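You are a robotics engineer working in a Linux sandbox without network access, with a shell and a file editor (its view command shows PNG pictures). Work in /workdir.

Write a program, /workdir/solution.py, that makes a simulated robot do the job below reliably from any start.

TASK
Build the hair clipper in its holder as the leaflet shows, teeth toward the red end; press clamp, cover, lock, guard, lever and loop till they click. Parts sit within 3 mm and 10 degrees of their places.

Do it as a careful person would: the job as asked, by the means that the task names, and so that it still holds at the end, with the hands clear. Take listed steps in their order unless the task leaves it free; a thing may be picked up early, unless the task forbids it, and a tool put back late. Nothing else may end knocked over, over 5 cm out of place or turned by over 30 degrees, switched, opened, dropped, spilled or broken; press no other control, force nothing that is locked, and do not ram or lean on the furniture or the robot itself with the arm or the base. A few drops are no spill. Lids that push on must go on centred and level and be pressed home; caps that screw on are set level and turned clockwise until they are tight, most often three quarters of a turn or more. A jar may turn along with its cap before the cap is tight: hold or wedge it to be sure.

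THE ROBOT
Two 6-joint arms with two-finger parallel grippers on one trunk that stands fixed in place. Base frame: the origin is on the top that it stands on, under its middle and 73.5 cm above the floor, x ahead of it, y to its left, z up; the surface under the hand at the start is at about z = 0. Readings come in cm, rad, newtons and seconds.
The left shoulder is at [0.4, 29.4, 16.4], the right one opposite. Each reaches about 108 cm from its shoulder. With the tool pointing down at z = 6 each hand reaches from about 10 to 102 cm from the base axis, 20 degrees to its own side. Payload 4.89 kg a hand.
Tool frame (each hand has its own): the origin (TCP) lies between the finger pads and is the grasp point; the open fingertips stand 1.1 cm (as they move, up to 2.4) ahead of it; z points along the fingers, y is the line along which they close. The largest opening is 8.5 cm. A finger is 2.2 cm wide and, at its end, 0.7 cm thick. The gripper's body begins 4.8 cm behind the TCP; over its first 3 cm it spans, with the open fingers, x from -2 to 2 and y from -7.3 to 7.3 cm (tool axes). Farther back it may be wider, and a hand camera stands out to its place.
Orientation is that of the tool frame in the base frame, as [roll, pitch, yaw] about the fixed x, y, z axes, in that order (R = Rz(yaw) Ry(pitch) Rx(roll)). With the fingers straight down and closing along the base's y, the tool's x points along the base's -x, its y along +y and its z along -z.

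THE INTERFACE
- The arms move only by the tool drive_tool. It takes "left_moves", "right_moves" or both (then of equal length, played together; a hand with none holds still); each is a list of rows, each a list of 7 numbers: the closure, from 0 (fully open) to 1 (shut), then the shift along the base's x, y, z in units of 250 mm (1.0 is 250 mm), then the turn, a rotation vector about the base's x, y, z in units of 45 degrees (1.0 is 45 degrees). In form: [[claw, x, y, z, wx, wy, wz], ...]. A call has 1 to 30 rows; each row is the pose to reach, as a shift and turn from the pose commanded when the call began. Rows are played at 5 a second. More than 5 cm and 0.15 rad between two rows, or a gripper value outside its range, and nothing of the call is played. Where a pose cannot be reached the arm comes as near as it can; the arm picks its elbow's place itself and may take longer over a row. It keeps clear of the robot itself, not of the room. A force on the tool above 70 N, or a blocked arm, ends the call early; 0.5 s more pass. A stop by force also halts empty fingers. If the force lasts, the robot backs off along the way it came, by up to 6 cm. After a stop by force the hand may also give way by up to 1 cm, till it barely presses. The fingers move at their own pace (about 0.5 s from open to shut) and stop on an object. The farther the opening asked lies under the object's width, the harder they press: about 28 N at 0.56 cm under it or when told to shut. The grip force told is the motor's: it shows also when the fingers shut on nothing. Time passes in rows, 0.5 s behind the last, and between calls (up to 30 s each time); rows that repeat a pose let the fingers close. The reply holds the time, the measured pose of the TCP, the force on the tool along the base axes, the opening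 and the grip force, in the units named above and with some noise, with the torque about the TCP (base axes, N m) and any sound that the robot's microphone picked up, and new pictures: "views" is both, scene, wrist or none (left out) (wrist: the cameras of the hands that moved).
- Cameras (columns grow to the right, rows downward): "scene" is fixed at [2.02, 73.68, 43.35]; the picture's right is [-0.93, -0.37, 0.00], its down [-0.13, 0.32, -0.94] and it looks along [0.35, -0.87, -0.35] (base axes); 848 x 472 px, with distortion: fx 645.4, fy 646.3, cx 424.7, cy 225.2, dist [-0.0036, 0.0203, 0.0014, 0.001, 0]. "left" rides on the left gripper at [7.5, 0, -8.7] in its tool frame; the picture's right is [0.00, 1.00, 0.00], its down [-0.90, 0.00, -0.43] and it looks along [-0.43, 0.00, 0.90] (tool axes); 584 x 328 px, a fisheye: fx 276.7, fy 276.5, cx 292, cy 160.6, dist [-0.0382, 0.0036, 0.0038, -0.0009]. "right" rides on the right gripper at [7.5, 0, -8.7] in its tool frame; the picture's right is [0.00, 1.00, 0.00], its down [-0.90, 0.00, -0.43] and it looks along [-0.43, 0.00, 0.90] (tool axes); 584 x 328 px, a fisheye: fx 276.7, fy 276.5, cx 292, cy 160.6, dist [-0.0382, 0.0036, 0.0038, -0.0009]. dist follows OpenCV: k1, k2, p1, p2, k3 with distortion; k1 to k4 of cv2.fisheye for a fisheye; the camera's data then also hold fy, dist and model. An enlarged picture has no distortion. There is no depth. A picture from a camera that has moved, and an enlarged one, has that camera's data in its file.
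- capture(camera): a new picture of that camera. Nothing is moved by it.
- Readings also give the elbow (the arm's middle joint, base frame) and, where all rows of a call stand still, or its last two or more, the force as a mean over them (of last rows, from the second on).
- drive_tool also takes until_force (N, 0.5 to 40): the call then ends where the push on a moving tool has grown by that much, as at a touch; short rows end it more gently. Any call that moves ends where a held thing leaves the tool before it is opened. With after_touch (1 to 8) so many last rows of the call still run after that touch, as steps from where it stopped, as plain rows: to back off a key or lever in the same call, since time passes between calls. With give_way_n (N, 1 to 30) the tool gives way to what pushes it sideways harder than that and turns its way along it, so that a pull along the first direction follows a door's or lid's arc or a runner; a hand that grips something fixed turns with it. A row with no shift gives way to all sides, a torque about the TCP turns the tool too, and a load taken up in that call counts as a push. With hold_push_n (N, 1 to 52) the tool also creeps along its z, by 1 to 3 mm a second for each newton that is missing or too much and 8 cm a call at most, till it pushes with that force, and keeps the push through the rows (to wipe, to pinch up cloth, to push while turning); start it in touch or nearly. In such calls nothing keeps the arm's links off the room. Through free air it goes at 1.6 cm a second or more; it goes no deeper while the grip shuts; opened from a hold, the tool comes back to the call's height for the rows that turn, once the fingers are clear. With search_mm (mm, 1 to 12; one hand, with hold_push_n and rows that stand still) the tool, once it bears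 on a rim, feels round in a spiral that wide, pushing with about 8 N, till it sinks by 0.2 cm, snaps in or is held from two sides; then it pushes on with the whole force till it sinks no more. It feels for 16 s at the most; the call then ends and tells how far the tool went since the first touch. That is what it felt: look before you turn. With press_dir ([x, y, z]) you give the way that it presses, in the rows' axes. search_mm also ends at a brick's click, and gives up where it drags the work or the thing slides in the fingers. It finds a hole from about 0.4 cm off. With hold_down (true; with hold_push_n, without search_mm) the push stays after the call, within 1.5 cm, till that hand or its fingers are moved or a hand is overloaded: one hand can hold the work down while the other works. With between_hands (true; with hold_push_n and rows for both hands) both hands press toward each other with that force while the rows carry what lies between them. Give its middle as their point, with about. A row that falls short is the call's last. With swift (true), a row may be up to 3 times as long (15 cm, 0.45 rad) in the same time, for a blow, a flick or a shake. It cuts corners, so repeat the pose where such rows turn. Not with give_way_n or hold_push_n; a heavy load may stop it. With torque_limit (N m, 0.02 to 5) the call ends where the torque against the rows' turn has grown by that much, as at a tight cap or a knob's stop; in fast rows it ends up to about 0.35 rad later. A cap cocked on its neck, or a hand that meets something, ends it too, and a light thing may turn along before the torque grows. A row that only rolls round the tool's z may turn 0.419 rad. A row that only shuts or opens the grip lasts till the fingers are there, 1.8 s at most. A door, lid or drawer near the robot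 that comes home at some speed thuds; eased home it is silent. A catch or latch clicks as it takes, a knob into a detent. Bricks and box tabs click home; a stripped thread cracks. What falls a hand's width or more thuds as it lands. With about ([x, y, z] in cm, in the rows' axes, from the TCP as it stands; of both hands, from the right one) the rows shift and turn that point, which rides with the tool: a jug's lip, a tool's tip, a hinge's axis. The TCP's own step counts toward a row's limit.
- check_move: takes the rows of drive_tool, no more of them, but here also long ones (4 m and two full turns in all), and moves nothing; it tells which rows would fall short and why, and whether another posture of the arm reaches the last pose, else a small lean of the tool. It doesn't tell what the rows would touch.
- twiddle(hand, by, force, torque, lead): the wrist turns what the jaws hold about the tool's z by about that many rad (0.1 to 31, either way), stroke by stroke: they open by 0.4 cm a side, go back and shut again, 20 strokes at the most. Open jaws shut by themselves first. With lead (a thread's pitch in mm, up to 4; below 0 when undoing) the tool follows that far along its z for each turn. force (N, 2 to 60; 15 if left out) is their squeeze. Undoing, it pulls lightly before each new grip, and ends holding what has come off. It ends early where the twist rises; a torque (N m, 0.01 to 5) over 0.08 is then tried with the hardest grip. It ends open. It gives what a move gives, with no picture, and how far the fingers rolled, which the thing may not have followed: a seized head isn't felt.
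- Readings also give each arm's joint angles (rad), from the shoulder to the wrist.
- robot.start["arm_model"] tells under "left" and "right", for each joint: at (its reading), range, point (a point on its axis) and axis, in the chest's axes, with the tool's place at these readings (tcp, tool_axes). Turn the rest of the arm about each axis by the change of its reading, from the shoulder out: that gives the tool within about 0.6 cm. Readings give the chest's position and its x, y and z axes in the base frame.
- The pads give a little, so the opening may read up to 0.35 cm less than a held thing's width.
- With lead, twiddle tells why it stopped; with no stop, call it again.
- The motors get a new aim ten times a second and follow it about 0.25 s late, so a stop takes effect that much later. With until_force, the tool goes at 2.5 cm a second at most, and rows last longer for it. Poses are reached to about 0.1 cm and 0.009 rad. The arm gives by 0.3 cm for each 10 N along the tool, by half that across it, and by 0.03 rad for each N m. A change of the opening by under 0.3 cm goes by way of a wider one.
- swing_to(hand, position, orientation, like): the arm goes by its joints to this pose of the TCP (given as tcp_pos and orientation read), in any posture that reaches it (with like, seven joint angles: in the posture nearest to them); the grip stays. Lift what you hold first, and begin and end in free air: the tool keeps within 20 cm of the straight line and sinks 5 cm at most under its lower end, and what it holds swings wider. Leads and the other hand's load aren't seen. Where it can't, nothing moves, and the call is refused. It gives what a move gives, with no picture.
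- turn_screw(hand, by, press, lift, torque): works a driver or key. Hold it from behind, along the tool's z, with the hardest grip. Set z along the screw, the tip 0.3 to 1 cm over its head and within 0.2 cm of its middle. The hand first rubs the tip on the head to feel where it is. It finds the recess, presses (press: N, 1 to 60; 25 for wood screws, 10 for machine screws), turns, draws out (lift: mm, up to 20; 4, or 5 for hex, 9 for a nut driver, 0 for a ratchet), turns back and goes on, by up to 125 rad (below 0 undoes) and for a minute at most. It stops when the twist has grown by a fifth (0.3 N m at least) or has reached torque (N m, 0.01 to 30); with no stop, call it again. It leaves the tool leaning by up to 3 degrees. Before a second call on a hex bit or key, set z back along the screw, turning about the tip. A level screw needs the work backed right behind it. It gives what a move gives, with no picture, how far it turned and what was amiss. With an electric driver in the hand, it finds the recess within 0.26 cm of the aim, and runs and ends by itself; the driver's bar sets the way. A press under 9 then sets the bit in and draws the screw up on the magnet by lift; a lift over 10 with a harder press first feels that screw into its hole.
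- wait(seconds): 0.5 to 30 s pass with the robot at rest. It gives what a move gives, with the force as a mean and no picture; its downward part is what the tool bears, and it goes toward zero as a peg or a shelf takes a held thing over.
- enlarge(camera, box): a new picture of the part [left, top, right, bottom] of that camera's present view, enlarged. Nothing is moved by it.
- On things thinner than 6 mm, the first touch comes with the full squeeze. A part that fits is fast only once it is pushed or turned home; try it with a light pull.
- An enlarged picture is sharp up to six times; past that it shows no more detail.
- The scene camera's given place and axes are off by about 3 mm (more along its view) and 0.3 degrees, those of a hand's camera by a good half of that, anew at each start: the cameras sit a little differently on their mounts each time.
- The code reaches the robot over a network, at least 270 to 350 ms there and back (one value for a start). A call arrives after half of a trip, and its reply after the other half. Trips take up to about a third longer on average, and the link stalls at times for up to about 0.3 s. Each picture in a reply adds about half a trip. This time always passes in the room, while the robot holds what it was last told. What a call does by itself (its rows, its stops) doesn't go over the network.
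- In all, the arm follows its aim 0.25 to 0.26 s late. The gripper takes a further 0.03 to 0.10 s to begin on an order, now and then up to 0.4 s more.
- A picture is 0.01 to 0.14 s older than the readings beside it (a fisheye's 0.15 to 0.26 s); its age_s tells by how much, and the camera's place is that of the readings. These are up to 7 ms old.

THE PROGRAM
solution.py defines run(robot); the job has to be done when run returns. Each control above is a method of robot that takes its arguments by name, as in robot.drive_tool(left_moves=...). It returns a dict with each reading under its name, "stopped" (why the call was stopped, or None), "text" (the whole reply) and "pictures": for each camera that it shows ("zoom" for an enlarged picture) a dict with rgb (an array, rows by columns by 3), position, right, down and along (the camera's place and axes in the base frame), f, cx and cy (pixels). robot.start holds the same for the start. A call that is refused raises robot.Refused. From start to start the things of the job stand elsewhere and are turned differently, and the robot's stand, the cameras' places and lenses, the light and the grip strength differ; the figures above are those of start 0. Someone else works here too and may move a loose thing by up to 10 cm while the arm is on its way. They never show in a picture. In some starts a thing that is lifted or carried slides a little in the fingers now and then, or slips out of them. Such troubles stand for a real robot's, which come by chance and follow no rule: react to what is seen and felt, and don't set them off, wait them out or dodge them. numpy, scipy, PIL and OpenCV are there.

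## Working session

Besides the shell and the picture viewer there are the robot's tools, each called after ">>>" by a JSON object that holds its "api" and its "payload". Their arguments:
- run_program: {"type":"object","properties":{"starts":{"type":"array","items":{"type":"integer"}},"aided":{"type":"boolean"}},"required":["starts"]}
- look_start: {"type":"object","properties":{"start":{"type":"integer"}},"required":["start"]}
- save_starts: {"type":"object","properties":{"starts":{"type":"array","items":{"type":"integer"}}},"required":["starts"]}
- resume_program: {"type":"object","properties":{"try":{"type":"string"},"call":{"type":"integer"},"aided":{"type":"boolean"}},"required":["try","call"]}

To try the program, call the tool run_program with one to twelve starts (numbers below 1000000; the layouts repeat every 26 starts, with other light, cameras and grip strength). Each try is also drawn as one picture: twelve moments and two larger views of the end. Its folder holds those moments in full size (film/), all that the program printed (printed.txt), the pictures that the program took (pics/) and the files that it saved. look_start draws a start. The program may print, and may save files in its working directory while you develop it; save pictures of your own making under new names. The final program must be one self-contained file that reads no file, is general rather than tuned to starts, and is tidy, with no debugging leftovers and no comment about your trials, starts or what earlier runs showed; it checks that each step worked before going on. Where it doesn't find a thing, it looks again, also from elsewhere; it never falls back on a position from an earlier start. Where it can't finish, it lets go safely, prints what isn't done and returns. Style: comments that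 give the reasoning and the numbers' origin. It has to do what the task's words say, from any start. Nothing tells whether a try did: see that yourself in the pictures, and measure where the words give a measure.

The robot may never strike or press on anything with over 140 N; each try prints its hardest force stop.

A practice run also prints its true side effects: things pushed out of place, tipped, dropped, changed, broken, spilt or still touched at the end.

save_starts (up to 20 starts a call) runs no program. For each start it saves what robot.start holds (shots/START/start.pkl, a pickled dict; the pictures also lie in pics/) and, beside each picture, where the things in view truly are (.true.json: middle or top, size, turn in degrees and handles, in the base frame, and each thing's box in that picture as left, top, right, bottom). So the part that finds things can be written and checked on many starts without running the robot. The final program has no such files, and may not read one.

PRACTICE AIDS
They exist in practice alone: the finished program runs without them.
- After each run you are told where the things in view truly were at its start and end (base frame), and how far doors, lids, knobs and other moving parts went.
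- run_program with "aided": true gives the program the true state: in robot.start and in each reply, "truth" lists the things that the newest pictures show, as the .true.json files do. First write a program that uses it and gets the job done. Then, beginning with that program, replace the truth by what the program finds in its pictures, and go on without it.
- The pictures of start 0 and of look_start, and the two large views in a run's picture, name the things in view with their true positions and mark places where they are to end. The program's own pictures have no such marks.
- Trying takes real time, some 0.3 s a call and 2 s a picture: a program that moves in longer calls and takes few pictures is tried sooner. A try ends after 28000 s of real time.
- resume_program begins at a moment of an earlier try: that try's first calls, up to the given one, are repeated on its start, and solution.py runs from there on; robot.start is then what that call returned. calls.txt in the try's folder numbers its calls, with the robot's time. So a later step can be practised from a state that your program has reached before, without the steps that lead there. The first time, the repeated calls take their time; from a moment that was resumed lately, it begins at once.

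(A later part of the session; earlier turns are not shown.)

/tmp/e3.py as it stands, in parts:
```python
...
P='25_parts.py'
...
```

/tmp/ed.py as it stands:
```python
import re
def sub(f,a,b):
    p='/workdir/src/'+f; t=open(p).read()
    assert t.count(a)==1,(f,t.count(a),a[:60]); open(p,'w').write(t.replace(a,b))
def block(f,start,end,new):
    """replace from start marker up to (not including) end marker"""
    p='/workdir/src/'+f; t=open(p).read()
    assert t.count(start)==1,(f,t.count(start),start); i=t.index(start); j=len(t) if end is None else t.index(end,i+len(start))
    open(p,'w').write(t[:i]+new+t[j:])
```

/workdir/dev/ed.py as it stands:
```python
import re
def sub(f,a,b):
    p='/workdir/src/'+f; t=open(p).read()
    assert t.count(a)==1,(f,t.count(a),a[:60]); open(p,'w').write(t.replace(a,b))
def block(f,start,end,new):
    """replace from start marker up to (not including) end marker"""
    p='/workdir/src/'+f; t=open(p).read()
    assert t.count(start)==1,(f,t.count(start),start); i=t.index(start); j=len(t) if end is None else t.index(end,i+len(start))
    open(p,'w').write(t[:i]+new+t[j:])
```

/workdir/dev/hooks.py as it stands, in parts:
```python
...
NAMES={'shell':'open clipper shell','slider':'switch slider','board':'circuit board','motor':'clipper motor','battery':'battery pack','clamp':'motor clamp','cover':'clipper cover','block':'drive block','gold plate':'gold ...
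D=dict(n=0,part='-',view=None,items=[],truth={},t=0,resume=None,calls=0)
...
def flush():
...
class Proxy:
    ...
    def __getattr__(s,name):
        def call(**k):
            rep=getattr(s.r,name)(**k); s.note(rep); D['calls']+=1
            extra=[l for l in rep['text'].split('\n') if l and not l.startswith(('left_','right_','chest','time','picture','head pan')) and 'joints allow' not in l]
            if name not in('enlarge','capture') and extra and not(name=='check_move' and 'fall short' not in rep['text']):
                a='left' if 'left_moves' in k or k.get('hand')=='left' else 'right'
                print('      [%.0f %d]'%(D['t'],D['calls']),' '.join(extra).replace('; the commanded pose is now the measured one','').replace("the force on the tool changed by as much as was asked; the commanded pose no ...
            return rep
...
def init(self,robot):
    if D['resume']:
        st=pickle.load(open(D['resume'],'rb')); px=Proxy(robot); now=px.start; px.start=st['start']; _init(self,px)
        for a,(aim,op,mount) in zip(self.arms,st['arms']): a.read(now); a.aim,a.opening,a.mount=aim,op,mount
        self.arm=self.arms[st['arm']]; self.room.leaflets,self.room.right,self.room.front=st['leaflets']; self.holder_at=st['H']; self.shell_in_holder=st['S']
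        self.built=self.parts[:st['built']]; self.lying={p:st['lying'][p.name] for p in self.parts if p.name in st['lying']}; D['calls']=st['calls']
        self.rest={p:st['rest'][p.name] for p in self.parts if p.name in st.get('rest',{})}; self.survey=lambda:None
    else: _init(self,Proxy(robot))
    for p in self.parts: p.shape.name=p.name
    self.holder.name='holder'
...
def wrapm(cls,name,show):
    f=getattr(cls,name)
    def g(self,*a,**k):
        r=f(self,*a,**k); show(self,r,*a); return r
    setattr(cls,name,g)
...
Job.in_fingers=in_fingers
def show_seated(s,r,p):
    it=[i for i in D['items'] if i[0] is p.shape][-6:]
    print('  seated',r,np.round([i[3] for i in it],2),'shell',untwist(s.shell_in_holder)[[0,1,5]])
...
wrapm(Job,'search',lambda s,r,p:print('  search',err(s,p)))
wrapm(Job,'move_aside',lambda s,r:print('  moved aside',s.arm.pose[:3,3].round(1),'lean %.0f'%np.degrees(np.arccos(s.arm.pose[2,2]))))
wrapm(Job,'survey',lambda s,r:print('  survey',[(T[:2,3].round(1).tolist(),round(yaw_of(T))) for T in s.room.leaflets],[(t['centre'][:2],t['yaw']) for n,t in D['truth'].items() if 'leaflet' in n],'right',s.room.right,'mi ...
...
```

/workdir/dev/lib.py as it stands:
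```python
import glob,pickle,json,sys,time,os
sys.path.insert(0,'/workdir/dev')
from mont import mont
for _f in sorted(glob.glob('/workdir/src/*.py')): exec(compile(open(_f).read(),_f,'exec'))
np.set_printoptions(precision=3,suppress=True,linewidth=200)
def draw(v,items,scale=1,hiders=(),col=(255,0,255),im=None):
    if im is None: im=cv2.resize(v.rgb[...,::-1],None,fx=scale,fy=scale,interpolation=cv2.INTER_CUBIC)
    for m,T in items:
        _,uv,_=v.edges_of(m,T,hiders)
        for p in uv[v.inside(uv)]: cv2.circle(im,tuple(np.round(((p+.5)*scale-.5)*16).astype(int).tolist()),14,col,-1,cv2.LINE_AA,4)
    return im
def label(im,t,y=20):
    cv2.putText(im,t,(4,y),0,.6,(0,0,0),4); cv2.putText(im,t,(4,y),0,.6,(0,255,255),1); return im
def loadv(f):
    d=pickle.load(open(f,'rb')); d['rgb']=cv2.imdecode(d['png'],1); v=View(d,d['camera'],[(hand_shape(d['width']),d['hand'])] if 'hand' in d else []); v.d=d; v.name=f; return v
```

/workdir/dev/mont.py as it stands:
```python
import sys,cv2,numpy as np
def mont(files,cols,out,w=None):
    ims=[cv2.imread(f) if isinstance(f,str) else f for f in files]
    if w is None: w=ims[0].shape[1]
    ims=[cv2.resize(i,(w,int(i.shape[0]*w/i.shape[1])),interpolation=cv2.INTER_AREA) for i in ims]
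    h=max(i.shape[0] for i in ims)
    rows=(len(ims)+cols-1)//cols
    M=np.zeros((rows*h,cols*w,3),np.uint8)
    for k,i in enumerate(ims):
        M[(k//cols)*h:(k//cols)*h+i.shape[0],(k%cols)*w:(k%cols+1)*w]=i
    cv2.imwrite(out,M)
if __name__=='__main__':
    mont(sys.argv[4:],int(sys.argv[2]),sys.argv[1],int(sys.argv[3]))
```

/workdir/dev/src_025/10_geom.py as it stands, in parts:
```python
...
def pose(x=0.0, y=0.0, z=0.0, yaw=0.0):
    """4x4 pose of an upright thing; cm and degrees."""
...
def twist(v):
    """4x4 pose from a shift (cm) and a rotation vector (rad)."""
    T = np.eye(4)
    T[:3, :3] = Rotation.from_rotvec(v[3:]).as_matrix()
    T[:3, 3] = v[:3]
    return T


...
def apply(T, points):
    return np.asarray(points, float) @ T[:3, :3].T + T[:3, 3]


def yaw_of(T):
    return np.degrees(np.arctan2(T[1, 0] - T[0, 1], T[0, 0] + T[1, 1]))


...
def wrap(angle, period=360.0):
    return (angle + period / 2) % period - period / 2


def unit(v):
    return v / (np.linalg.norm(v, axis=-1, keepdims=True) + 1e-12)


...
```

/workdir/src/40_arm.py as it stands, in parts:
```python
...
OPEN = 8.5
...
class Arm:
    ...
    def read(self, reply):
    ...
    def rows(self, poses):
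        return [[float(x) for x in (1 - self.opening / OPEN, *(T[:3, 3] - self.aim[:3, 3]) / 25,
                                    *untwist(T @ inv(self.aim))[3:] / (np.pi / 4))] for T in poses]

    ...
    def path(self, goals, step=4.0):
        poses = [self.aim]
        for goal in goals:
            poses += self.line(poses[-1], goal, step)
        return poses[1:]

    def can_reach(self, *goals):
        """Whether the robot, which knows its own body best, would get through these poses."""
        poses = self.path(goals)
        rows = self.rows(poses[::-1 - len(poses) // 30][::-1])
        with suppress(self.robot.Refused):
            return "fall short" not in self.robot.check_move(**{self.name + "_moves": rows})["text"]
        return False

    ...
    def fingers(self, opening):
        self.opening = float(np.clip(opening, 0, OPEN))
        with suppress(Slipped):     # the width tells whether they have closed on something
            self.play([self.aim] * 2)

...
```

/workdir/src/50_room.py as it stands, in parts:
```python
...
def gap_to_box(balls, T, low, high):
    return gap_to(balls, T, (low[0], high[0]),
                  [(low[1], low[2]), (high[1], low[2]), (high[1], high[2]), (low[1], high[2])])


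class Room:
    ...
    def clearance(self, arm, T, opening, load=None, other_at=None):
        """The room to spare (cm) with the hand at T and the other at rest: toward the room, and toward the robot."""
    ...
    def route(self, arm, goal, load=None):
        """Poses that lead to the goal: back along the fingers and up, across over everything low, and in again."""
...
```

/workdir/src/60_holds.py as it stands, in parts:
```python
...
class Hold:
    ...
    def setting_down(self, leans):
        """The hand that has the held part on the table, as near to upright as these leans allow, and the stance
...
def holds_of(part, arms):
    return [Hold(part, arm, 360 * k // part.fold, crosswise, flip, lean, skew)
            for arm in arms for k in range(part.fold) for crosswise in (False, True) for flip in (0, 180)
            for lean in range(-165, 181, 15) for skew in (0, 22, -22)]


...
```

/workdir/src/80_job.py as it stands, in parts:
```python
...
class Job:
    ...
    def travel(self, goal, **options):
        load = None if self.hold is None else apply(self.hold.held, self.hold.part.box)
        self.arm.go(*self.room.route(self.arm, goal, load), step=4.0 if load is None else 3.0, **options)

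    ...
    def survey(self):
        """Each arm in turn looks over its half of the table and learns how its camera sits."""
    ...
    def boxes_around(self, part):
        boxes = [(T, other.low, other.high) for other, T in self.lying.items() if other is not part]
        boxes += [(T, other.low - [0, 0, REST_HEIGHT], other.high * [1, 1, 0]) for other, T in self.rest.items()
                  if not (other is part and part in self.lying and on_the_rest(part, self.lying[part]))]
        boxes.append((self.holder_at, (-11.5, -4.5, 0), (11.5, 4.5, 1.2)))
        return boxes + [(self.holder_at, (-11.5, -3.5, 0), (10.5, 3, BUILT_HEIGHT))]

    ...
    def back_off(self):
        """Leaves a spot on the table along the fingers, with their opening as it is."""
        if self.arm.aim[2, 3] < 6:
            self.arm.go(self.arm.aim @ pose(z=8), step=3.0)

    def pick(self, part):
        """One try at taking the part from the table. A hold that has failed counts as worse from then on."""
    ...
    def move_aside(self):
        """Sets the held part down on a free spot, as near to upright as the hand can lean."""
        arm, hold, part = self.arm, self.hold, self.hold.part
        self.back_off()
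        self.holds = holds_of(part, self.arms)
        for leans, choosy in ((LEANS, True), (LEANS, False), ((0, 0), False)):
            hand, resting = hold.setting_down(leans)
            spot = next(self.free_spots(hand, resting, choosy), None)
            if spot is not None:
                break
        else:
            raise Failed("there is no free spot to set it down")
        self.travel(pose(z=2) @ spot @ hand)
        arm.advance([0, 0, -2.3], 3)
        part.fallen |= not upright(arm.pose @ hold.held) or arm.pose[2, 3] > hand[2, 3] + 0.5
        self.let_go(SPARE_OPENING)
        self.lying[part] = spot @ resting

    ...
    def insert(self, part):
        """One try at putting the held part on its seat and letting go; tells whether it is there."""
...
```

```bash
cd /workdir && python3 - <<'EOF'
t=open('dev/hooks.py').read()
t=t.replace("self.rest={p:st['rest']","self.missed=[]; self.rest={p:st['rest']") if False else t
t=t.replace("""def show_seated(s,r,p):""","""def show_choose(s,r,p):
    if r is None or not r.direct: print('  choose',r and r.key,len(s.holds))
wrapm(Job,'choose',show_choose)
def show_seated(s,r,p):""")
t=t.replace("""[l for l in rep['text'].split('\\n') if l and not l.startswith(('left_',""","""[l for l in rep['text'].split('\\n') if l and not l.startswith(('stops so far','hardest press','left_',""")
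t=t.replace("""'lean %.0f'%np.degrees(np.arccos(s.arm.pose[2,2]))))""","""'lean %.0f'%np.degrees(np.arccos(s.arm.pose[2,2])),'t %.0f call %d'%(D['t'],D['calls'])))""")
open('dev/hooks.py','w').write(t)
EOF
cat > dev/exp7.py <<'EOF'

def get_direct(self,part):
    self.holds=holds_of(part,self.arms)
    for _ in range(16):
        try:
            if self.hold is None: self.pick(part)
            elif not self.hold.direct: self.move_aside()
            else: return True
        except Slipped:
            print('  REAL SLIP'); self.hold,part.fallen=None,True; self.lost_at[part]=self.arm.pose[:2,3]
        except Stopped: pass
    return False
def xrun(self):
    rng=np.random.default_rng(int(abs(self.arms[0].pose[0,3])*1000)+D.get('seed',0)); P={p.name:p for p in self.parts}
    self.survey()
    for name in D['drop']:
        part=P[name]; D['part']=name; print('==',name,'t %.0f call %d'%(D['t'],D['calls']))
        try:
            if self.hold is None and not get_direct(self,part): print('  RESULT',name,'no first grip'); continue
            self.back_off(); hand,resting=self.hold.setting_down((0,0)); part.taken_from=[np.zeros(3)]
            boxes=self.boxes_around(part); best=None
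            for x in range(20,52,2):
                for y in range(-28,29,2):
                    g=min(min(gap_to_box(np.array([[x,y,0.5,0.]]),*b) for b in boxes),9)-.02*np.hypot(x-self.arm.pose[0,3],y-self.arm.pose[1,3])
                    if best is None or g>best[0]: best=(g,x,y)
            for _ in range(300):
                lean=np.radians(rng.choice(D.get('leans',[50,65,80])))*(np.array([0,1,0]) if rng.random()<.55 else np.array([rng.choice([-1,1]),0,0]))
                goal=pose(best[1],best[2],11,rng.uniform(-180,180))@twist(np.r_[0,0,0,lean])
                if self.room.clearance(self.arm,goal,OPEN).min()>1 and self.arm.can_reach(*self.room.route(self.arm,goal)): break
            else: goal=pose(best[1],best[2],11,yaw_of(self.arm.pose))
            with suppress(Slipped): self.travel(goal)
            self.arm.fingers(OPEN); self.hold=None; part.fallen=True; self.lost_at[part]=self.arm.pose[:2,3]
            print('  DROPPED at',goal[:2,3],np.degrees(lean).round(),'t %.0f call %d'%(D['t'],D['calls']))
            ok=get_direct(self,part); t=D['truth'].get(NAMES[name])
            if ok:
                T=self.arm.pose@self.hold.held; print('  RESULT',name,'tilt',t['tilt'],'yaw err %.0f'%wrap(yaw_of(T)-t['yaw'],360/part.fold),'pos err',(apply(T,part.shape.middle)-t['centre']).round(1),'t %.0f'%D['t'])
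                self.arm.fingers(self.hold.opening); self.lying[part]=T; self.hold=None
            else: print('  RESULT',name,'FAILED',t['centre'],t['tilt'])
        except (Failed,Stopped) as e:
            print('  RESULT',name,'FAILED',e,D['truth'].get(NAMES[name]))
        if self.hold is not None:
            with suppress(Failed,Stopped): self.move_aside()
    flush()
_run=xrun
EOF
./mk hooks "D['drop']=['slider','motor','battery','clamp','block','lock','guard','lever','loop']" exp7
```

```text
(no output)
```

>>> {"api": "run_program", "payload": {"starts": [0,3], "aided": true}}

```text
start 0: the program ran to its end; ended at 342 s after 129 calls; force stops 0; side effects: none; picture: runs/027_start0/film.png
truly, at the start (base frame, cm): open clipper shell middle [52.5, 25.4, 1.7], turned -164.0 degrees; switch slider middle [35.3, 14.6, 0.9], turned -106.0 degrees; circuit board middle [21.4, -25.0, 2.0], turned -73.0 degrees; battery pack middle [26.3, -14.7, 1.0], turned 99.0 degrees; clipper motor middle [44.0, -10.0, 0.9], turned -25.0 degrees; drive block middle [18.1, -10.9, 0.5], turned -77.0 degrees; gold comb plate middle [23.1, -30.4, 1.5], turned -73.0 degrees; steel comb plate middle [25.1, -36.9, 1.6], turned -73.0 degrees; motor clamp middle [31.2, 7.5, 0.8], turned -18.0 degrees; clipper cover middle [41.1, -36.8, 1.0], turned -123.0 degrees; plate lock middle [29.5, -47.7, 0.5], turned -117.0 degrees; grey guard comb middle [45.3, -23.8, 0.9], turned 85.0 degrees; taper lever middle [33.1, 22.4, 0.6], turned -147.0 degrees; hanging loop middle [20.6, 19.3, 0.5], turned 55.0 degrees; clipper leaflet middle [60.9, -9.5, 13.3], turned -90.0 degrees; ribbed rest middle [23.4, -31.3, 0.7], turned -73.0 degrees
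truly, at the end (base frame, cm): open clipper shell middle [52.5, 25.4, 1.7], turned -164.0 degrees; switch slider middle [44.0, 6.0, 0.9], turned -87.0 degrees; circuit board middle [21.4, -25.0, 2.0], turned -73.0 degrees; battery pack middle [19.9, -18.1, 1.0], turned 99.0 degrees; clipper motor middle [43.7, -9.8, 0.9], turned -28.0 degrees; drive block middle [18.1, -10.9, 0.5], turned -77.0 degrees; gold comb plate middle [23.1, -30.4, 1.5], turned -73.0 degrees; steel comb plate middle [25.1, -36.9, 1.6], turned -73.0 degrees; motor clamp middle [31.2, 7.5, 0.8], turned -18.0 degrees; clipper cover middle [41.1, -36.8, 1.0], turned -123.0 degrees; plate lock middle [29.5, -47.7, 0.5], turned -117.0 degrees; grey guard comb middle [45.3, -23.8, 0.9], turned 85.0 degrees; taper lever middle [33.1, 22.4, 0.6], turned -147.0 degrees; hanging loop middle [20.6, 19.3, 0.5], turned 55.0 degrees; ribbed rest middle [23.4, -31.3, 0.7], turned -73.0 degrees; clipper leaflet middle [60.9, -9.5, 13.3], turned -90.0 degrees
0          ~~~~~~~~~~~~~~~~~~~~~~~~~~~^~~~~~~~~~~~~~~~
TypeError: can't multiply sequence by non-int of type 'numpy.bool'

start 3: the program ran to its end; ended at 639 s after 220 calls; force stops 0; side effects: none; picture: runs/027_start3/film.png
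truly, at the start (base frame, cm): open clipper shell middle [39.8, 23.9, 1.7], turned -118.0 degrees; switch slider middle [45.8, 6.6, 0.9], turned -162.0 degrees; circuit board middle [26.0, -24.2, 2.0], turned -95.0 degrees; battery pack middle [18.1, 0.6, 1.0], turned 147.0 degrees; clipper motor middle [26.5, 17.1, 0.9], turned 21.0 degrees; drive block middle [45.5, -5.1, 0.5], turned -34.0 degrees; gold comb plate middle [25.5, -29.9, 1.5], turned -95.0 degrees; steel comb plate middle [24.8, -36.7, 1.6], turned -95.0 degrees; motor clamp middle [21.9, 5.8, 0.8], turned 90.0 degrees; clipper cover middle [15.7, -16.2, 1.0], turned -115.0 degrees; plate lock middle [45.5, -12.2, 0.5], turned -29.0 degrees; grey guard comb middle [35.6, -43.9, 0.9], turned 100.0 degrees; taper lever middle [26.0, -4.4, 0.6], turned 90.0 degrees; hanging loop middle [37.0, 10.6, 0.5], turned -37.0 degrees; clipper leaflet middle [59.6, -2.2, 13.3], turned -92.0 degrees
truly, at the end (base frame, cm): open clipper shell middle [39.8, 23.9, 1.7], turned -118.0 degrees; switch slider middle [49.1, 10.5, 0.6], turned -179.0 degrees; circuit board middle [26.0, -24.2, 2.0], turned -95.0 degrees; battery pack middle [20.0, 15.0, 1.0], turned 92.0 degrees; clipper motor middle [25.7, 18.7, 0.9], turned -61.0 degrees; drive block middle [45.5, -5.1, 0.5], turned -34.0 degrees; gold comb plate middle [25.5, -29.9, 1.5], turned -95.0 degrees; steel comb plate middle [24.8, -36.7, 1.6], turned -95.0 degrees; motor clamp middle [21.9, 5.8, 0.8], turned 90.0 degrees; clipper cover middle [15.7, -16.2, 1.0], turned -115.0 degrees; plate lock middle [45.5, -12.2, 0.5], turned -29.0 degrees; grey guard comb middle [35.6, -43.9, 0.9], turned 100.0 degrees; taper lever middle [26.0, -4.4, 0.6],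 turned 90.0 degrees; hanging loop middle [37.0, 10.6, 0.5], turned -37.0 degrees; clipper leaflet middle [59.6, -2.2, 13.3], turned -92.0 degrees
0          ~~~~~~~~~~~~~~~~~~~~~~~~~~~^~~~~~~~~~~~~~~~
TypeError: can't multiply sequence by non-int of type 'numpy.bool'
```

```bash
cd /workdir && sed -i 's/part.fallen |= not upright(arm.pose @ hold.held) or arm.pose\[2, 3\] > hand\[2, 3\] + 0.5/if not upright(arm.pose @ hold.held) or arm.pose[2, 3] > hand[2, 3] + 0.5:\n            part.fallen = True/' src/80_job.py && dev/lg 027_start0 "" 200 | grep -v Traceback | head -40;  dev/lg 027_start3 "" 200 | head -70
```

```text
== slider t 158 call 38
 recognise True q [0.82 0.81 0.81] at [35.3, 14.6, 0.9] err [0. 0.1] -0 tilt 0 est 0
 grasp ('left', False, 0, 0) w 1.21 [ 0.002 -0.017 0.091 0.005 -0. -0.007] 90
 [178 50] left hand would fall short: row 25, 26, 27 (row 25: the arm would meet the robot's body; short by 0.2 cm and 0.052 rad; no clear posture reaches the last pose from here; it does with the too
 DROPPED at [44. 10.] [-80. 0. 0.] t 186 call 53
 search at [43.9, 15.2, 0.6] err [ 0.1 -0.1] 18 tilt 90 est 90
 choose ('left', False, 90, -30) 2304
 recognise True q [0.78 0.77 0.77] at [43.9, 15.2, 0.6] err [-0. -0.1] 16 tilt 90 est 90
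 choose ('left', True, 270, -30) 2304
 [214 65] TOUCH [-0.5, -0.8, 0.2] 2.35
 grasp ('left', True, 270, -30) w 1.23 [-0.044 -0.02 0.09 -0.003 0.011 0.001] 66
 [233 74] TOUCH [0.0, 1.0, 0.1] 1.23
 moved aside [43.9 7.5 2.6] lean 29 t 234 call 75
 recognise True q [0.76 0.76 0.76] at [44.0, 6.0, 0.9] err [-0. 0.] -0 tilt 0 est 0
 grasp ('left', False, 90, 0) w 1.22 [ 0.03 0.014 0.011 -0.004 0.002 0.003] 93
 RESULT slider tilt 0 yaw err -0 pos err [-0. -0.1 0. ] t 263
== motor t 265 call 89
 recognise True q [0.84 0.84 0.84] at [44.0, -10.0, 0.9] err [ 0. -0.] 0 tilt 0 est 0
 grasp ('left', False, 0, 0) w 2.28 [ 0.009 0.006 0.047 0.001 -0.007 0.004] 130
 [287 102] the held thing left the tool [0.2, -0.3, 0.3] 1.6
 STOPPED at [43.8 -9.8 11.4] goals [[43.8, -9.9, 11.4]] a part slipped out of the left hand
 RESULT motor FAILED a part slipped out of the left hand {'name': 'clipper motor', 'centre': [43.7, -9.8, 0.9], 'size': [3.2, 2.4, 1.8], 'yaw': -28.0, 'tilt': 0, 'foot_top_z': [0.0, 1.8]}
 moved aside [46.8 -2.9 3.1] lean 0 t 297 call 106
== battery t 297 call 106
 recognise True q [0.78 0.77 0.58] at [26.3, -14.7, 1.0] err [-0.1 0. ] -1 tilt 0 est 0
 [305 111] left hand would fall short: row 15, 16, 17, 18, 19, 20, 21, 22, 23, 24, 25 (row 15: joint 6 at its end (1 is at the shoulder); short by 0.2 cm and 2.67 rad; another posture of the arm reach
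 choose ('left', True, 180, 0) 575
 grasp ('left', True, 180, 0) w 4.8 [ 0.007 -0.009 -0.013 0.001 -0.002 0.003] 88
 [333 124] TOUCH [0.2, -0.6, 0.4] 4.8
 moved aside [ 20. -18. 2.4] lean 0 t 334 call 125
 File "solution.py", line 1834, in jrun
 try: _run(self)
 ~~~~^^^^^^
 File "solution.py", line 1865, in xrun
 if self.hold is None and not get_direct(self,part): print(' RESULT',name,'no first grip'); continue
 ~~~~~~~~~~^^^^^^^^^^^
 File "solution.py", line 1852, in get_direct
 if self.hold is None: self.pick(part)
 ~~~~~~~~~^^^^^^
 File "solution.py", line 1449, in pick
== slider t 158 call 38
 recognise True q [0.83 0.83 0.83] at [45.8, 6.6, 0.9] err [-0.1 0. ] 0 tilt 0 est 0
 grasp ('left', False, 270, 0) w 1.21 [ 0.029 -0.013 0.021 -0.002 0.005 0. ] 95
 [179 55] left hand would fall short: row 16, 17, 18, 19, 20, 21, 22, 23 (row 16: joint 6 at its end (1 is at the shoulder); short by 0.0 cm and 2.217 rad; another posture of the arm reaches the last 
 DROPPED at [48. 10.] [50. 0. 0.] t 190 call 59
 search at [49.1, 10.5, 0.6] err [-0. 0.] 0 tilt 90 est 90
 choose None 2304
 search at [49.1, 10.5, 0.6] err [-0. -0.] 1 tilt 90 est 90
 choose None 2304
 search at [49.1, 10.5, 0.6] err [ 0. -0.1] 2 tilt 90 est 90
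 choose None 2304
 RESULT slider FAILED it is nowhere to be seen {'name': 'switch slider', 'centre': [49.1, 10.5, 0.6], 'size': [1.2, 1.2, 1.8], 'yaw': -179.0, 'tilt': 90, 'foot_top_z': [0.0, 1.2]}
== motor t 381 call 97
 recognise True q [0.79 0.79 0.79] at [26.5, 17.1, 0.9] err [0. 0.] -0 tilt 0 est 0
 grasp ('left', False, 0, 0) w 2.3 [-0.023 -0.016 0.057 0.004 0.003 -0.002] 132
 DROPPED at [24. 18.] [-65. 0. 0.] t 428 call 114
 search at [25.6, 18.7, 0.9] err [-0.2 -0.1] 0 tilt 180 est 81
 choose ('left', True, 0, 45) 576
 recognise True q [0.81 0.81 0.81] at [25.6, 18.7, 0.9] err [0.1 0. ] 0 tilt 180 est 0
 grasp ('left', False, 0, 0) w 2.29 [ 0.01 -0.02 -0.013 0.005 0.003 -0.003] 129
 RESULT motor tilt 180 yaw err 0 pos err [-0. -0.1 0. ] t 457
== battery t 459 call 130
 recognise True q [0.77 0.76 0.56] at [18.1, 0.6, 1.0] err [-0. 0.] -0 tilt 0 est 0
 grasp ('left', False, 0, 0) w 2.6 [-0.004 -0.026 0.02 -0.004 -0.002 -0.007] 98
 DROPPED at [20. 28.] [ 0. 50. 0.] t 496 call 151
 search at [14.6, 32.8, 2.4] err [0.1 0.1] 93 tilt 90 est 90
 choose ('left', False, 0, -30) 576
 recognise True q [0.81 0.81 0.81] at [14.6, 32.8, 2.4] err [-0. 0.1] 89 tilt 90 est 90
 [514 158] right hand would fall short: row 17 (row 17: the arm would meet the robot's body; short by 3.3 cm and 0.0 rad; no clear posture reaches the last pose from here) None None
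 [514 159] right hand would fall short: row 26 (row 26: the arm would meet the robot's body; short by 3.3 cm and 0.0 rad; no clear posture reaches the last pose from here) None None
 choose ('right', False, 0, 135) 574
 choose ('right', False, 0, 135) 574
 recognise True q [0.83 0.83 0.77] at [14.6, 32.8, 2.4] err [-0. 0.1] 89 tilt 90 est 90
 [523 164] right hand would fall short: row 7 (row 7: the arm would meet the robot's body; short by 2.1 cm and 0.0 rad; no clear posture reaches the last pose from here; it does with the tool turned b
 [532 166] left hand would fall short: row 25, 26 (row 25: the arm would meet the robot's body; short by 0.5 cm and 0.0 rad; no clear posture reaches the last pose from here; it does with the tool tur
 [534 168] right hand would fall short: row 15, 16, 17 (row 15: the arm would meet the other arm; short by 3.2 cm and 0.0 rad; no clear posture reaches the last pose from here) None None
 [534 169] right hand would fall short: row 16 (row 16: the arm would meet the robot's body; short by 1.1 cm and 0.0 rad; no clear posture reaches the last pose from here; it does with the tool turned
 [534 170] right hand would fall short: row 27, 28 (row 27: the arm would meet the robot's body; short by 0.3 cm and 0.0 rad; no clear posture reaches the last pose from here; it does with the tool tu
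 [536 172] left hand would fall short: row 24, 25 (row 24: the arm would meet the robot's body; short by 0.4 cm and 0.0 rad; no clear posture reaches the last pose from here; it does with the tool tur
 [536 173] left hand would fall short: row 16 (row 16: the arm would meet the robot's body; short by 1.4 cm and 0.0 rad; no clear posture reaches the last pose from here; it does with the tool turned 
 choose ('left', False, 0, 150) 567
 choose ('left', False, 0, 150) 567
 recognise True q [0.81 0.8 0.72] at [14.6, 32.8, 2.4] err [-0. 0.1] 90 tilt 90 est 90
 choose ('left', False, 0, 150) 567
 grasp ('left', False, 0, 150) w 2.6 [ 0.024 -0.026 -0.049 -0. -0. -0.004] 76
 [580 193] TOUCH [-0.4, -0.4, 1.2] 2.6
 moved aside [12. 18. 3.9] lean 60 t 582 call 194
 [584 196] left hand would fall short: row 20 (row 20: the arm would meet the robot's body; short by 0.3 cm and 3.334 rad; another posture of the arm reaches the last pose) None None
 choose ('right', False, 180, -30) 575
 recognise True q [0.8 0.76 0.7 ] at [14.1, 18.0, 2.4] err [0. 0.] 144 tilt 90 est 90
 choose ('right', False, 180, -30) 575
 grasp ('right', False, 180, -30) w 2.58 [ 0.076 -0.005 -0.018 -0. 0.008 -0.002] 109
 [631 214] TOUCH [0.5, -0.2, 1.1] 2.58
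 moved aside [20. 16.4 3.2] lean 30 t 632 call 215
 [634 217] right hand would fall short: row 16, 17, 18, 19 (row 16: joint 6 at its end (1 is at the shoulder); short by 0.1 cm and 2.81 rad; another posture of the arm reaches the last pose) None None
Traceback (most recent call last):
 File "solution.py", line 1834, in jrun
 try: _run(self)
 ~~~~^^^^^^
 File "solution.py", line 1880, in xrun
 ok=get_direct(self,part); t=D['truth'].get(NAMES[name])
 File "solution.py", line 1852, in get_direct
 if self.hold is None: self.pick(part)
 ~~~~~~~~~^^^^^^
 File "solution.py", line 1449, in pick
 again = self.recognise(part) and self.choose(part)
 ~~~~~~~~~~~~~~^^^^^^
 File "solution.py", line 1803, in g
 r=f(self,*a,**k); show(self,r,*a); return r
 File "solution.py", line 1463, in recognise
```

```bash
cd /workdir && ls runs/027_start3/*motor*.jpg; cat > dev/raw.py <<'EOF'
from lib import *
ims=[label(cv2.resize(loadv(f).rgb[...,::-1],(int(sys.argv[2]),)*2),f.split('/')[1][4:]+' '+f.split('/')[-1][:-4][:22]) for f in sys.argv[3:]]
mont(ims,int(sys.argv[1]),'v/a.png')
EOF
python3 dev/raw.py 3 480 $(ls runs/027_start3/*motor_{recognise,grasp}.pkl | sort | sed -n '1,6p')
```

```text
runs/027_start3/042_motor_recognise.jpg
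runs/027_start3/043_motor_grasp.jpg
runs/027_start3/044_motor_grasp.jpg
runs/027_start3/045_motor_sight.jpg
runs/027_start3/046_motor_recognise.jpg
runs/027_start3/047_motor_grasp.jpg
runs/027_start3/048_motor_grasp.jpg
```

View /workdir/v/a.png

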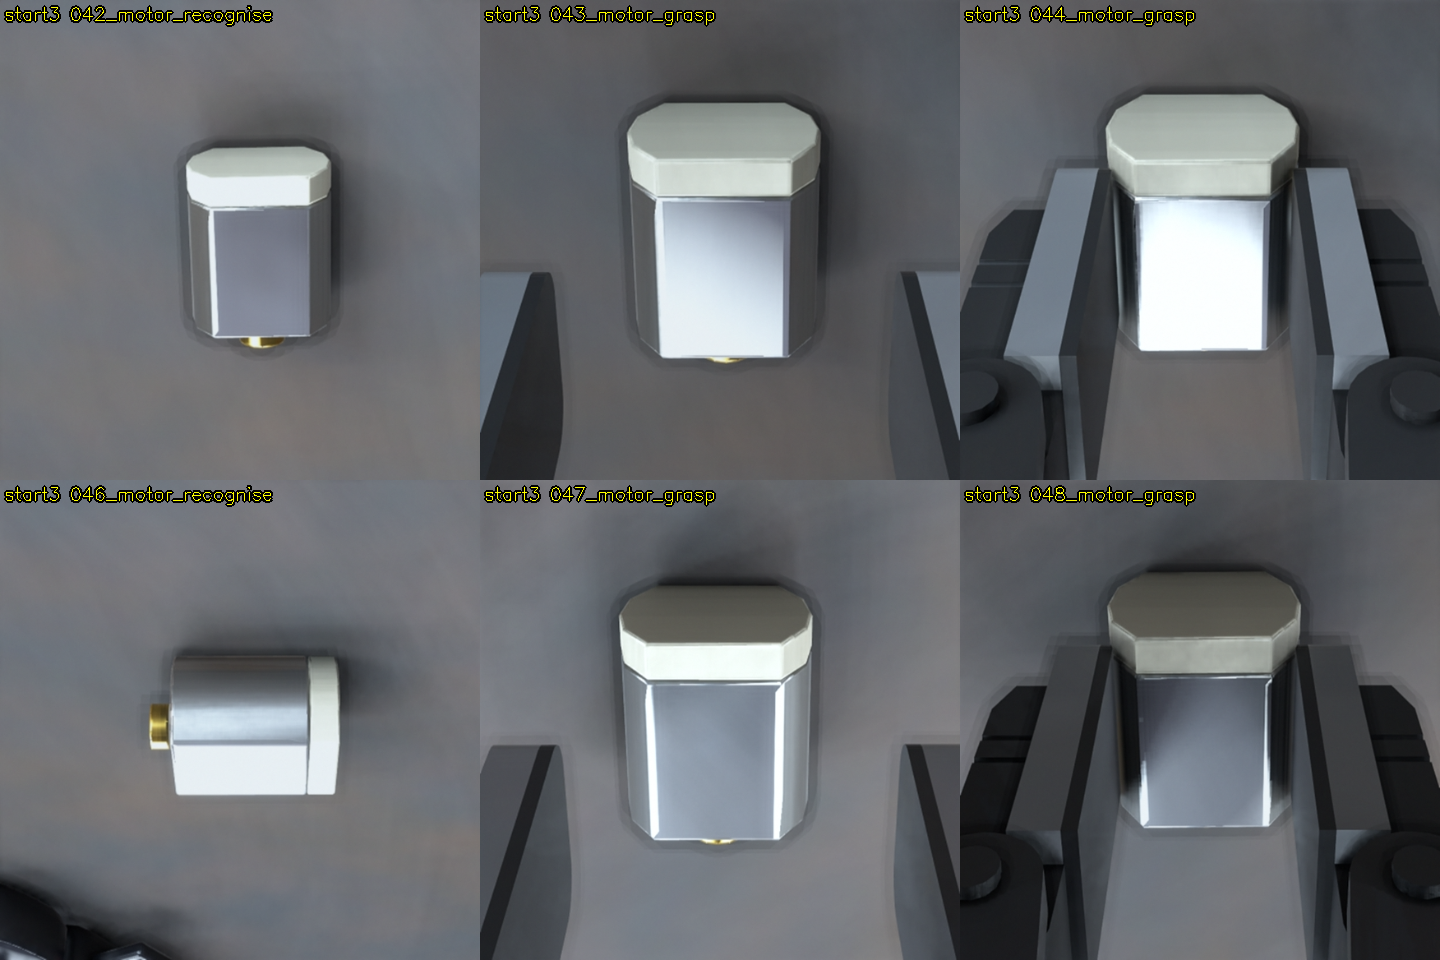

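```bash
cd /workdir && cat > /tmp/e4.py <<'EOF'
import sys; sys.path.insert(0,'/workdir/dev')
from ed import *
A='40_arm.py'
sub(A,'''        rows = self.rows(poses[::-1 - len(poses) // 30][::-1])
''','''        rows = np.array(self.rows(poses[::-1 - len(poses) // 30][::-1]))
        for before, turn in zip(rows[:, 4:], rows[1:, 4:]):     # here a turn past 180 degrees has to be written as such
            turn[:] = min(turn, turn - 8 * unit(turn), key=lambda other: np.linalg.norm(other - before))
''')
sub(A,'''{self.name + "_moves": rows})["text"]''','''{self.name + "_moves": rows.tolist()})["text"]''')
EOF
python3 /tmp/e4.py; python3 - <<'EOF'
t=open('/workdir/dev/exp7.py').read()
t=t.replace("            self.back_off(); hand,resting=self.hold.setting_down((0,0)); part.taken_from=[np.zeros(3)]\n","            part.taken_from=[np.zeros(3)]\n")
t=t.replace("np.hypot(x-self.arm.pose[0,3],y-self.arm.pose[1,3])\n","np.hypot(x-self.arm.pose[0,3],y-self.arm.pose[1,3])\n")
t=t.replace("range(20,52,2)","range(22,44,2)").replace("range(-28,29,2)","range(-24,25,2)")
open('/workdir/dev/exp7.py','w').write(t)
EOF
./mk hooks "D['drop']=['battery','clamp','block','lock','guard','lever','loop']" exp7
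```

```text
(no output)
```

>>> {"api": "run_program", "payload": {"starts": [0,3], "aided": true}}

```text
start 0: the program ran to its end; ended at 819 s after 377 calls; force stops 0; side effects: none; picture: runs/028_start0/film.png
truly, at the start (base frame, cm): open clipper shell middle [52.5, 25.4, 1.7], turned -164.0 degrees; switch slider middle [35.3, 14.6, 0.9], turned -106.0 degrees; circuit board middle [21.4, -25.0, 2.0], turned -73.0 degrees; battery pack middle [26.3, -14.7, 1.0], turned 99.0 degrees; clipper motor middle [44.0, -10.0, 0.9], turned -25.0 degrees; drive block middle [18.1, -10.9, 0.5], turned -77.0 degrees; gold comb plate middle [23.1, -30.4, 1.5], turned -73.0 degrees; steel comb plate middle [25.1, -36.9, 1.6], turned -73.0 degrees; motor clamp middle [31.2, 7.5, 0.8], turned -18.0 degrees; clipper cover middle [41.1, -36.8, 1.0], turned -123.0 degrees; plate lock middle [29.5, -47.7, 0.5], turned -117.0 degrees; grey guard comb middle [45.3, -23.8, 0.9], turned 85.0 degrees; taper lever middle [33.1, 22.4, 0.6], turned -147.0 degrees; hanging loop middle [20.6, 19.3, 0.5], turned 55.0 degrees; clipper leaflet middle [60.9, -9.5, 13.3], turned -90.0 degrees; ribbed rest middle [23.4, -31.3, 0.7], turned -73.0 degrees
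truly, at the end (base frame, cm): open clipper shell middle [52.5, 25.4, 1.7], turned -164.0 degrees; circuit board middle [21.4, -25.0, 2.0], turned -73.0 degrees; battery pack middle [24.1, -11.9, 1.0], turned 76.0 degrees; clipper motor middle [44.0, -10.0, 0.9], turned -25.0 degrees; drive block middle [23.0, 6.0, 0.5], turned 64.0 degrees; gold comb plate middle [23.1, -30.4, 1.5], turned -73.0 degrees; steel comb plate middle [25.1, -36.9, 1.6], turned -73.0 degrees; motor clamp middle [23.0, -3.0, 0.8], turned -102.0 degrees; clipper cover middle [41.1, -36.8, 1.0], turned -123.0 degrees; plate lock middle [38.1, 6.0, 0.5], turned 91.0 degrees; grey guard comb middle [21.4, 13.0, 0.9], turned 12.0 degrees; taper lever middle [28.8, 20.4, 0.6], turned -38.0 degrees; hanging loop middle [28.7, 26.8, 0.5], turned -132.0 degrees; pink claw clip middle [34.0, 52.0, 1.5], turned -82.0 degrees; long hair pad middle [25.2, 59.0, 1.1], turned -81.0 degrees; orange claw clip middle [34.5, 59.5, 1.5], turned -82.0 degrees
0 ) w 1.98 [-0.088 -0.026  0.058  0.001 -0.002 -0.004] 193
  RESULT loop tilt 0 yaw err -1 pos err [-0.  -0.1 -0.1] t 817

start 3: the program ran to its end; ended at 1366 s after 494 calls; force stops 0; side effects: none; picture: runs/028_start3/film.png
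truly, at the start (base frame, cm): open clipper shell middle [39.8, 23.9, 1.7], turned -118.0 degrees; switch slider middle [45.8, 6.6, 0.9], turned -162.0 degrees; circuit board middle [26.0, -24.2, 2.0], turned -95.0 degrees; battery pack middle [18.1, 0.6, 1.0], turned 147.0 degrees; clipper motor middle [26.5, 17.1, 0.9], turned 21.0 degrees; drive block middle [45.5, -5.1, 0.5], turned -34.0 degrees; gold comb plate middle [25.5, -29.9, 1.5], turned -95.0 degrees; steel comb plate middle [24.8, -36.7, 1.6], turned -95.0 degrees; motor clamp middle [21.9, 5.8, 0.8], turned 90.0 degrees; clipper cover middle [15.7, -16.2, 1.0], turned -115.0 degrees; plate lock middle [45.5, -12.2, 0.5], turned -29.0 degrees; grey guard comb middle [35.6, -43.9, 0.9], turned 100.0 degrees; taper lever middle [26.0, -4.4, 0.6], turned 90.0 degrees; hanging loop middle [37.0, 10.6, 0.5], turned -37.0 degrees; clipper leaflet middle [59.6, -2.2, 13.3], turned -92.0 degrees
truly, at the end (base frame, cm): 
0 .02 [-0.04  -0.016 -0.012 -0.002 -0.     0.002] 178
  RESULT loop tilt 0 yaw err -94 pos err [ -4.7 -41.2  -0.1] t 1364
```

```bash
cd /workdir && cat > dev/dl <<'EOF'
#!/bin/bash
# dl run : drop-test log from each drop on
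awk '/^== /{p=0; print} /DROPPED|REAL|RESULT/{p=1} p' runs/$1/log.txt | grep -v "TOUCH\|touch" | sed 's/  */ /g; s/\(grasp .* w [0-9.]*\) \[.*/\1/; s/hand would fall short/WFS/; s/the arm would meet//; s/; no clear.*//; s/; another.*//' | awk '!(/choose/ && $0==last){print} /choose/{last=$0}' | cut -c1-${2:-150}
EOF
chmod +x dev/dl; dev/dl 028_start0; dev/dl 028_start3
```

```text
== battery t 163 call 38
 DROPPED at [22. 0.] [ 0. 80. 0.] t 234 call 74
 search at [20.0, -17.4, 1.0] err [-0. 0.] 2 tilt 0 est 0
 recognise True q [0.78 0.76 0.76] at [20.0, -17.4, 1.0] err [0. 0.1] 0 tilt 0 est 0
 grasp ('left', False, 0, 0) w 3.85 False False
 search at [24.0, -11.9, 1.0] err [-0.2 -0.1] 1 tilt 0 est 90
 choose ('left', True, 0, 90) 576
 recognise True q [0.73 0.73 0.72] at [24.0, -11.9, 1.0] err [-0.1 0. ] 0 tilt 0 est 0
 grasp ('left', False, 180, 0) w 2.57
 RESULT battery tilt 0 yaw err 0 pos err [-0. -0. -0.] t 289
== clamp t 291 call 97
 DROPPED at [26. 10.] [-80. 0. 0.] t 326 call 114
 search at [27.5, 0.8, 0.6] err [ 0. -0.1] 19 tilt 90 est 90
 choose ('left', False, 180, 60) 1152
 recognise True q [0.86 0.86 0.86] at [27.5, 0.8, 0.6] err [0.1 0. ] 19 tilt 90 est 90
 choose ('left', False, 0, 60) 1152
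 grasp ('left', False, 0, 60) w 3.17
 moved aside [23.5 -1. 2.1] lean 60 t 367 call 135
 recognise True q [0.83 0.83 0.83] at [23.1, -3.0, 0.8] err [-0.1 0. ] -0 tilt 0 est 0
 grasp ('left', False, 0, 0) w 3.18
 RESULT clamp tilt 0 yaw err -1 pos err [ 0. -0. 0.] t 395
== block t 397 call 152
 DROPPED at [22. 8.] [ 0. 50. 0.] t 422 call 168
 search at [19.5, 14.5, 1.3] err [-0. -0.] 0 tilt 90 est 90
 choose ('left', False, 180, -30) 576
 recognise True q [0.68 0.68 0.68] at [19.5, 14.5, 1.3] err [ 0. -0.] 0 tilt 90 est 90
 grasp ('left', False, 180, -30) w 3.44
 moved aside [23.5 6.9 2.6] lean 30 t 470 call 190
 recognise True q [0.96 0.96 0.96] at [23.1, 6.0, 0.5] err [-0.1 -0. ] -0 tilt 180 est 0
 grasp ('left', False, 0, 0) w 3.4
 RESULT block tilt 180 yaw err 0 pos err [ 0. 0. -0.1] t 496
== lock t 498 call 206
 DROPPED at [42. 10.] [80. 0. 0.] t 569 call 244
 search at [44.8, 8.6, 0.7] err [-0.2 -0.1] 21 tilt 90 est 90
 choose ('left', False, 0, 60) 1152
 recognise True q [0.72 0.72 0.72] at [44.8, 8.6, 0.7] err [-0. -0.] 21 tilt 90 est 90
 choose ('left', False, 180, 60) 1152
 grasp ('left', False, 180, 60) w 3.35
 moved aside [38. 7.8 2.1] lean 60 t 613 call 265
 recognise True q [0.8 0.8 0.8] at [38.0, 6.0, 1.0] err [ 0. -0.1] -0 tilt 179 est 0
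 grasp ('left', False, 0, 0) w 3.41
 RESULT lock tilt 180 yaw err -0 pos err [-0. -0.1 -0. ] t 640
== guard t 642 call 281
 DROPPED at [26. 14.] [ 0. 65. 0.] t 675 call 297
 search at [21.4, 13.0, 0.9] err [ 0. -0.1] 0 tilt 0 est 0
 recognise True q [0.75 0.75 0.65] at [21.4, 13.0, 0.9] err [0. 0.] 0 tilt 0 est 0
 grasp ('left', False, 0, 0) w 5.26
 RESULT guard tilt 0 yaw err 0 pos err [ 0.1 0. -0. ] t 702
== lever t 704 call 312
 DROPPED at [32. 24.] [ 0. 50. 0.] t 732 call 327
 search at [28.8, 20.4, 0.6] err [0. 0.] 0 tilt 0 est 0
 recognise True q [0.82 0.82 0.82] at [28.8, 20.4, 0.6] err [0.1 0.1] 0 tilt 0 est 0
 grasp ('left', False, 0, 0) w 3.98
 RESULT lever tilt 0 yaw err 0 pos err [ 0.1 0.1 -0.1] t 758
== loop t 760 call 343
 DROPPED at [36. 24.] [ 0. 65. 0.] t 792 call 363
 search at [28.7, 26.8, 0.5] err [0.1 0. ] -0 tilt 0 est 0
 recognise True q [0.74 0.73 0.73] at [28.7, 26.8, 0.5] err [0. 0.] -0 tilt 0 est 0
 grasp ('left', False, 0, 0) w 1.98
 RESULT loop tilt 0 yaw err -1 pos err [-0. -0.1 -0.1] t 817
== battery t 157 call 38
 DROPPED at [ 42. -24.] [50. 0. 0.] t 193 call 55
 search at [45.6, -21.6, 1.0] err [-0.1 0. ] 179 tilt 180 est 180
 choose ('left', True, 0, 150) 576
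 recognise True q [0.67 0.65 0.64] at [45.6, -21.6, 1.0] err [-0. -0.] 179 tilt 180 est 180
 grasp ('left', True, 0, 150) w 4.78
 moved aside [18.3 21.7 2.1] lean 60 t 237 call 74
 [239 76] left WFS: row 18, 19, 20, 21, 22 (row 18:  the robot's body; short by 4.8 cm and 0.07 rad
 choose ('left', True, 180, -45) 575
 recognise True q [0.64 0.64 0.63] at [17.0, 21.0, 1.3] err [0. 0.] 0 tilt 90 est 90
 grasp ('left', True, 180, -45) w 4.81
 moved aside [14.7 15.4 2.7] lean 30 t 291 call 100
 recognise True q [0.79 0.77 0.77] at [13.8, 14.9, 1.0] err [ 0. -0.] -0 tilt 0 est 0
 grasp ('left', False, 0, 0) w 2.6
 RESULT battery tilt 0 yaw err 0 pos err [ 0. -0. -0.] t 315
== clamp t 317 call 117
 DROPPED at [22. 6.] [-65. 0. 0.] t 356 call 137
 search at [22.4, 6.1, 0.8] err [-0. -0.] -0 tilt 0 est 0
 recognise True q [0.78 0.78 0.78] at [22.4, 6.1, 0.8] err [ 0. -0.] -0 tilt 0 est 0
 grasp ('left', False, 180, 0) w 3.15
 RESULT clamp tilt 0 yaw err -0 pos err [ 0.1 -0.1 0. ] t 378
== block t 380 call 151
 DROPPED at [ 42. -24.] [ 0. 50. 0.] t 406 call 167
 search at [47.5, -14.5, 0.5] err [-0.1 -0.1] 1 tilt 0 est 0
 choose ('left', False, 338, 30) 576
 recognise True q [0.95 0.95 0.95] at [47.5, -14.5, 0.5] err [-0. -0.] 0 tilt 0 est 0
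 grasp ('left', False, 338, 30) w 3.47
 moved aside [ 40.1 -21.7 2.6] lean 30 t 451 call 187
 recognise True q [0.96 0.96 0.96] at [41.4, -20.7, 0.5] err [ 0. -0.1] 0 tilt 0 est 0
 grasp ('left', False, 0, 0) w 3.41
 RESULT block tilt 0 yaw err 0 pos err [ 0. -0. -0.1] t 471
== lock t 473 call 201
 DROPPED at [22. 24.] [-50. 0. 0.] t 503 call 218
 search at [28.2, 20.7, 0.5] err [-0. -0.] -1 tilt 180 est 0
 recognise True q [0.8 0.8 0.79] at [28.2, 20.7, 0.5] err [0. 0.1] 1 tilt 180 est 0
 grasp ('left', False, 0, 0) w 3.41
 RESULT lock tilt 180 yaw err -0 pos err [-0. 0.1 -0. ] t 529
== guard t 531 call 233
 DROPPED at [ 34. -24.] [ 0. 80. 0.] t 572 call 250
 search at [35.6, -43.9, 0.9] err [-4.3 23. ] 27 tilt 0 est 179
 choose ('left', True, 0, 150) 576
 recognise True q [0.56 0.55 0.51] at [35.6, -43.9, 0.9] err [-5.1 24.2] -153 tilt 0 est 179
 choose ('left', True, 180, 150) 576
 grasp ('left', True, 180, 150) w 4.74 False False
 search at [35.6, -43.9, 0.9] err [-4.2 23. ] 27 tilt 0 est 179
 choose ('left', True, 0, 150) 576
 recognise True q [0.57 0.56 0.52] at [35.6, -43.9, 0.9] err [-5.1 24.3] -153 tilt 0 est 179
 choose ('left', True, 180, 150) 576
 grasp ('left', True, 180, 150) w 4.73 False False
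 search at [35.6, -43.9, 0.9] err [-4.2 23.1] 27 tilt 0 est 179
 choose ('left', True, 0, 150) 576
 recognise True q [0.57 0.56 0.55] at [35.6, -43.9, 0.9] err [-5.1 24.2] -153 tilt 0 est 179
 choose ('left', True, 158, 150) 576
 grasp ('left', True, 158, 150) w 5.92 False False
 search at [35.6, -43.9, 0.9] err [-4.2 23. ] 27 tilt 0 est 179
 choose ('left', True, 0, 150) 576
 recognise True q [0.57 0.54 0.52] at [35.6, -43.9, 0.9] err [-5.1 24.3] -153 tilt 0 est 179
 choose ('left', True, 180, 165) 576
 grasp ('left', True, 180, 165) w 4.77 False False
 search at [35.6, -43.9, 0.9] err [-4.3 23.1] 27 tilt 0 est 179
 choose ('left', True, 0, 150) 576
 recognise True q [0.57 0.56 0.54] at [35.6, -43.9, 0.9] err [-4.2 23.1] 27 tilt 0 est 179
 grasp ('left', True, 0, 150) w 3.51
 moved aside [30.6 28. 3.5] lean 60 t 746 call 318
 choose ('left', True, 180, -30) 576
 recognise False q [0.36 0.35 0.35] truth [35.6, -43.9, 0.9] yaw 100.0 tilt 0
 search at [35.6, -43.9, 0.9] err [-33.8 43.1] -100 tilt 0 est 179
 [878 341] right WFS: row 25, 26, 27 (row 25:  the robot's body; short by 0.8 cm and 0.0 rad
 [899 343] left WFS: row 24, 25, 26 (row 24:  the robot's body; short by 0.7 cm and 0.0 rad
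 [899 344] left WFS: row 15, 16 (row 15:  the robot's body; short by 0.6 cm and 0.0 rad
 [902 346] right WFS: row 15, 16 (row 15:  the robot's body; short by 1.7 cm and 0.0 rad
 [902 347] right WFS: row 23, 24, 25, 26 (row 23:  the robot's body; short by 0.4 cm and 0.0 rad
 [905 349] left WFS: row 23, 24, 25, 26 (row 23:  the robot's body; short by 0.4 cm and 0.0 rad
 [905 350] left WFS: row 23, 24, 25, 26 (row 23:  the robot's body; short by 1.7 cm and 0.0 rad
 [907 352] right WFS: row 23, 24, 25, 26 (row 23:  the robot's body; short by 1.1 cm and 0.0 rad
 [907 353] right WFS: row 27, 28, 29 (row 27:  the robot's body; short by 0.7 cm and 0.0 rad
 [910 355] left WFS: row 17, 18 (row 17:  the robot's body; short by 0.7 cm and 0.0 rad
 [910 356] left WFS: row 25, 26, 27, 28 (row 25:  the robot's body; short by 0.6 cm and 0.0 rad
 [913 358] right WFS: row 17, 18 (row 17:  the robot's body; short by 1.8 cm and 0.0 rad
 choose None 576
 search at [35.6, -43.9, 0.9] err [-34.9 46.3] -18 tilt 0 est 90
 RESULT guard FAILED it is nowhere to be seen {'name': 'grey guard comb', 'centre': [35.6, -43.9, 0.9], 'size': [3.5, 5.3, 1.7], 'yaw': 100.0, 'tilt':
== lever t 1165 call 394
 DROPPED at [22. -4.] [-80. 0. 0.] t 1211 call 410
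 search at [26.0, -4.4, 0.6] err [-1.5 4.6] -65 tilt 0 est 90
 choose ('right', False, 0, 90) 576
 recognise True q [0.58 0.58 0.48] at [26.0, -4.4, 0.6] err [-1.5 4.6] -66 tilt 0 est 90
 grasp ('right', False, 0, 90) w 3.96
 moved aside [22.3 -4.8 2.1] lean 60 t 1254 call 430
 recognise True q [0.81 0.81 0.78] at [26.0, -4.4, 0.6] err [-3.1 -1.3] -49 tilt 0 est 0
 grasp ('right', False, 0, 0) w 3.99
 RESULT lever tilt 0 yaw err -49 pos err [-3.2 -1.3 -0.1] t 1274
== loop t 1276 call 444
 DROPPED at [ 34. -24.] [ 0. 80. 0.] t 1339 call 481
 search at [37.0, 10.6, 0.5] err [ -4.7 -41. ] -94 tilt 0 est 0
 recognise True q [0.68 0.68 0.67] at [37.0, 10.6, 0.5] err [ -4.7 -41.1] -94 tilt 0 est 0
 grasp ('right', False, 0, 0) w 2.02
 RESULT loop tilt 0 yaw err -94 pos err [ -4.7 -41.2 -0.1] t 1364
```

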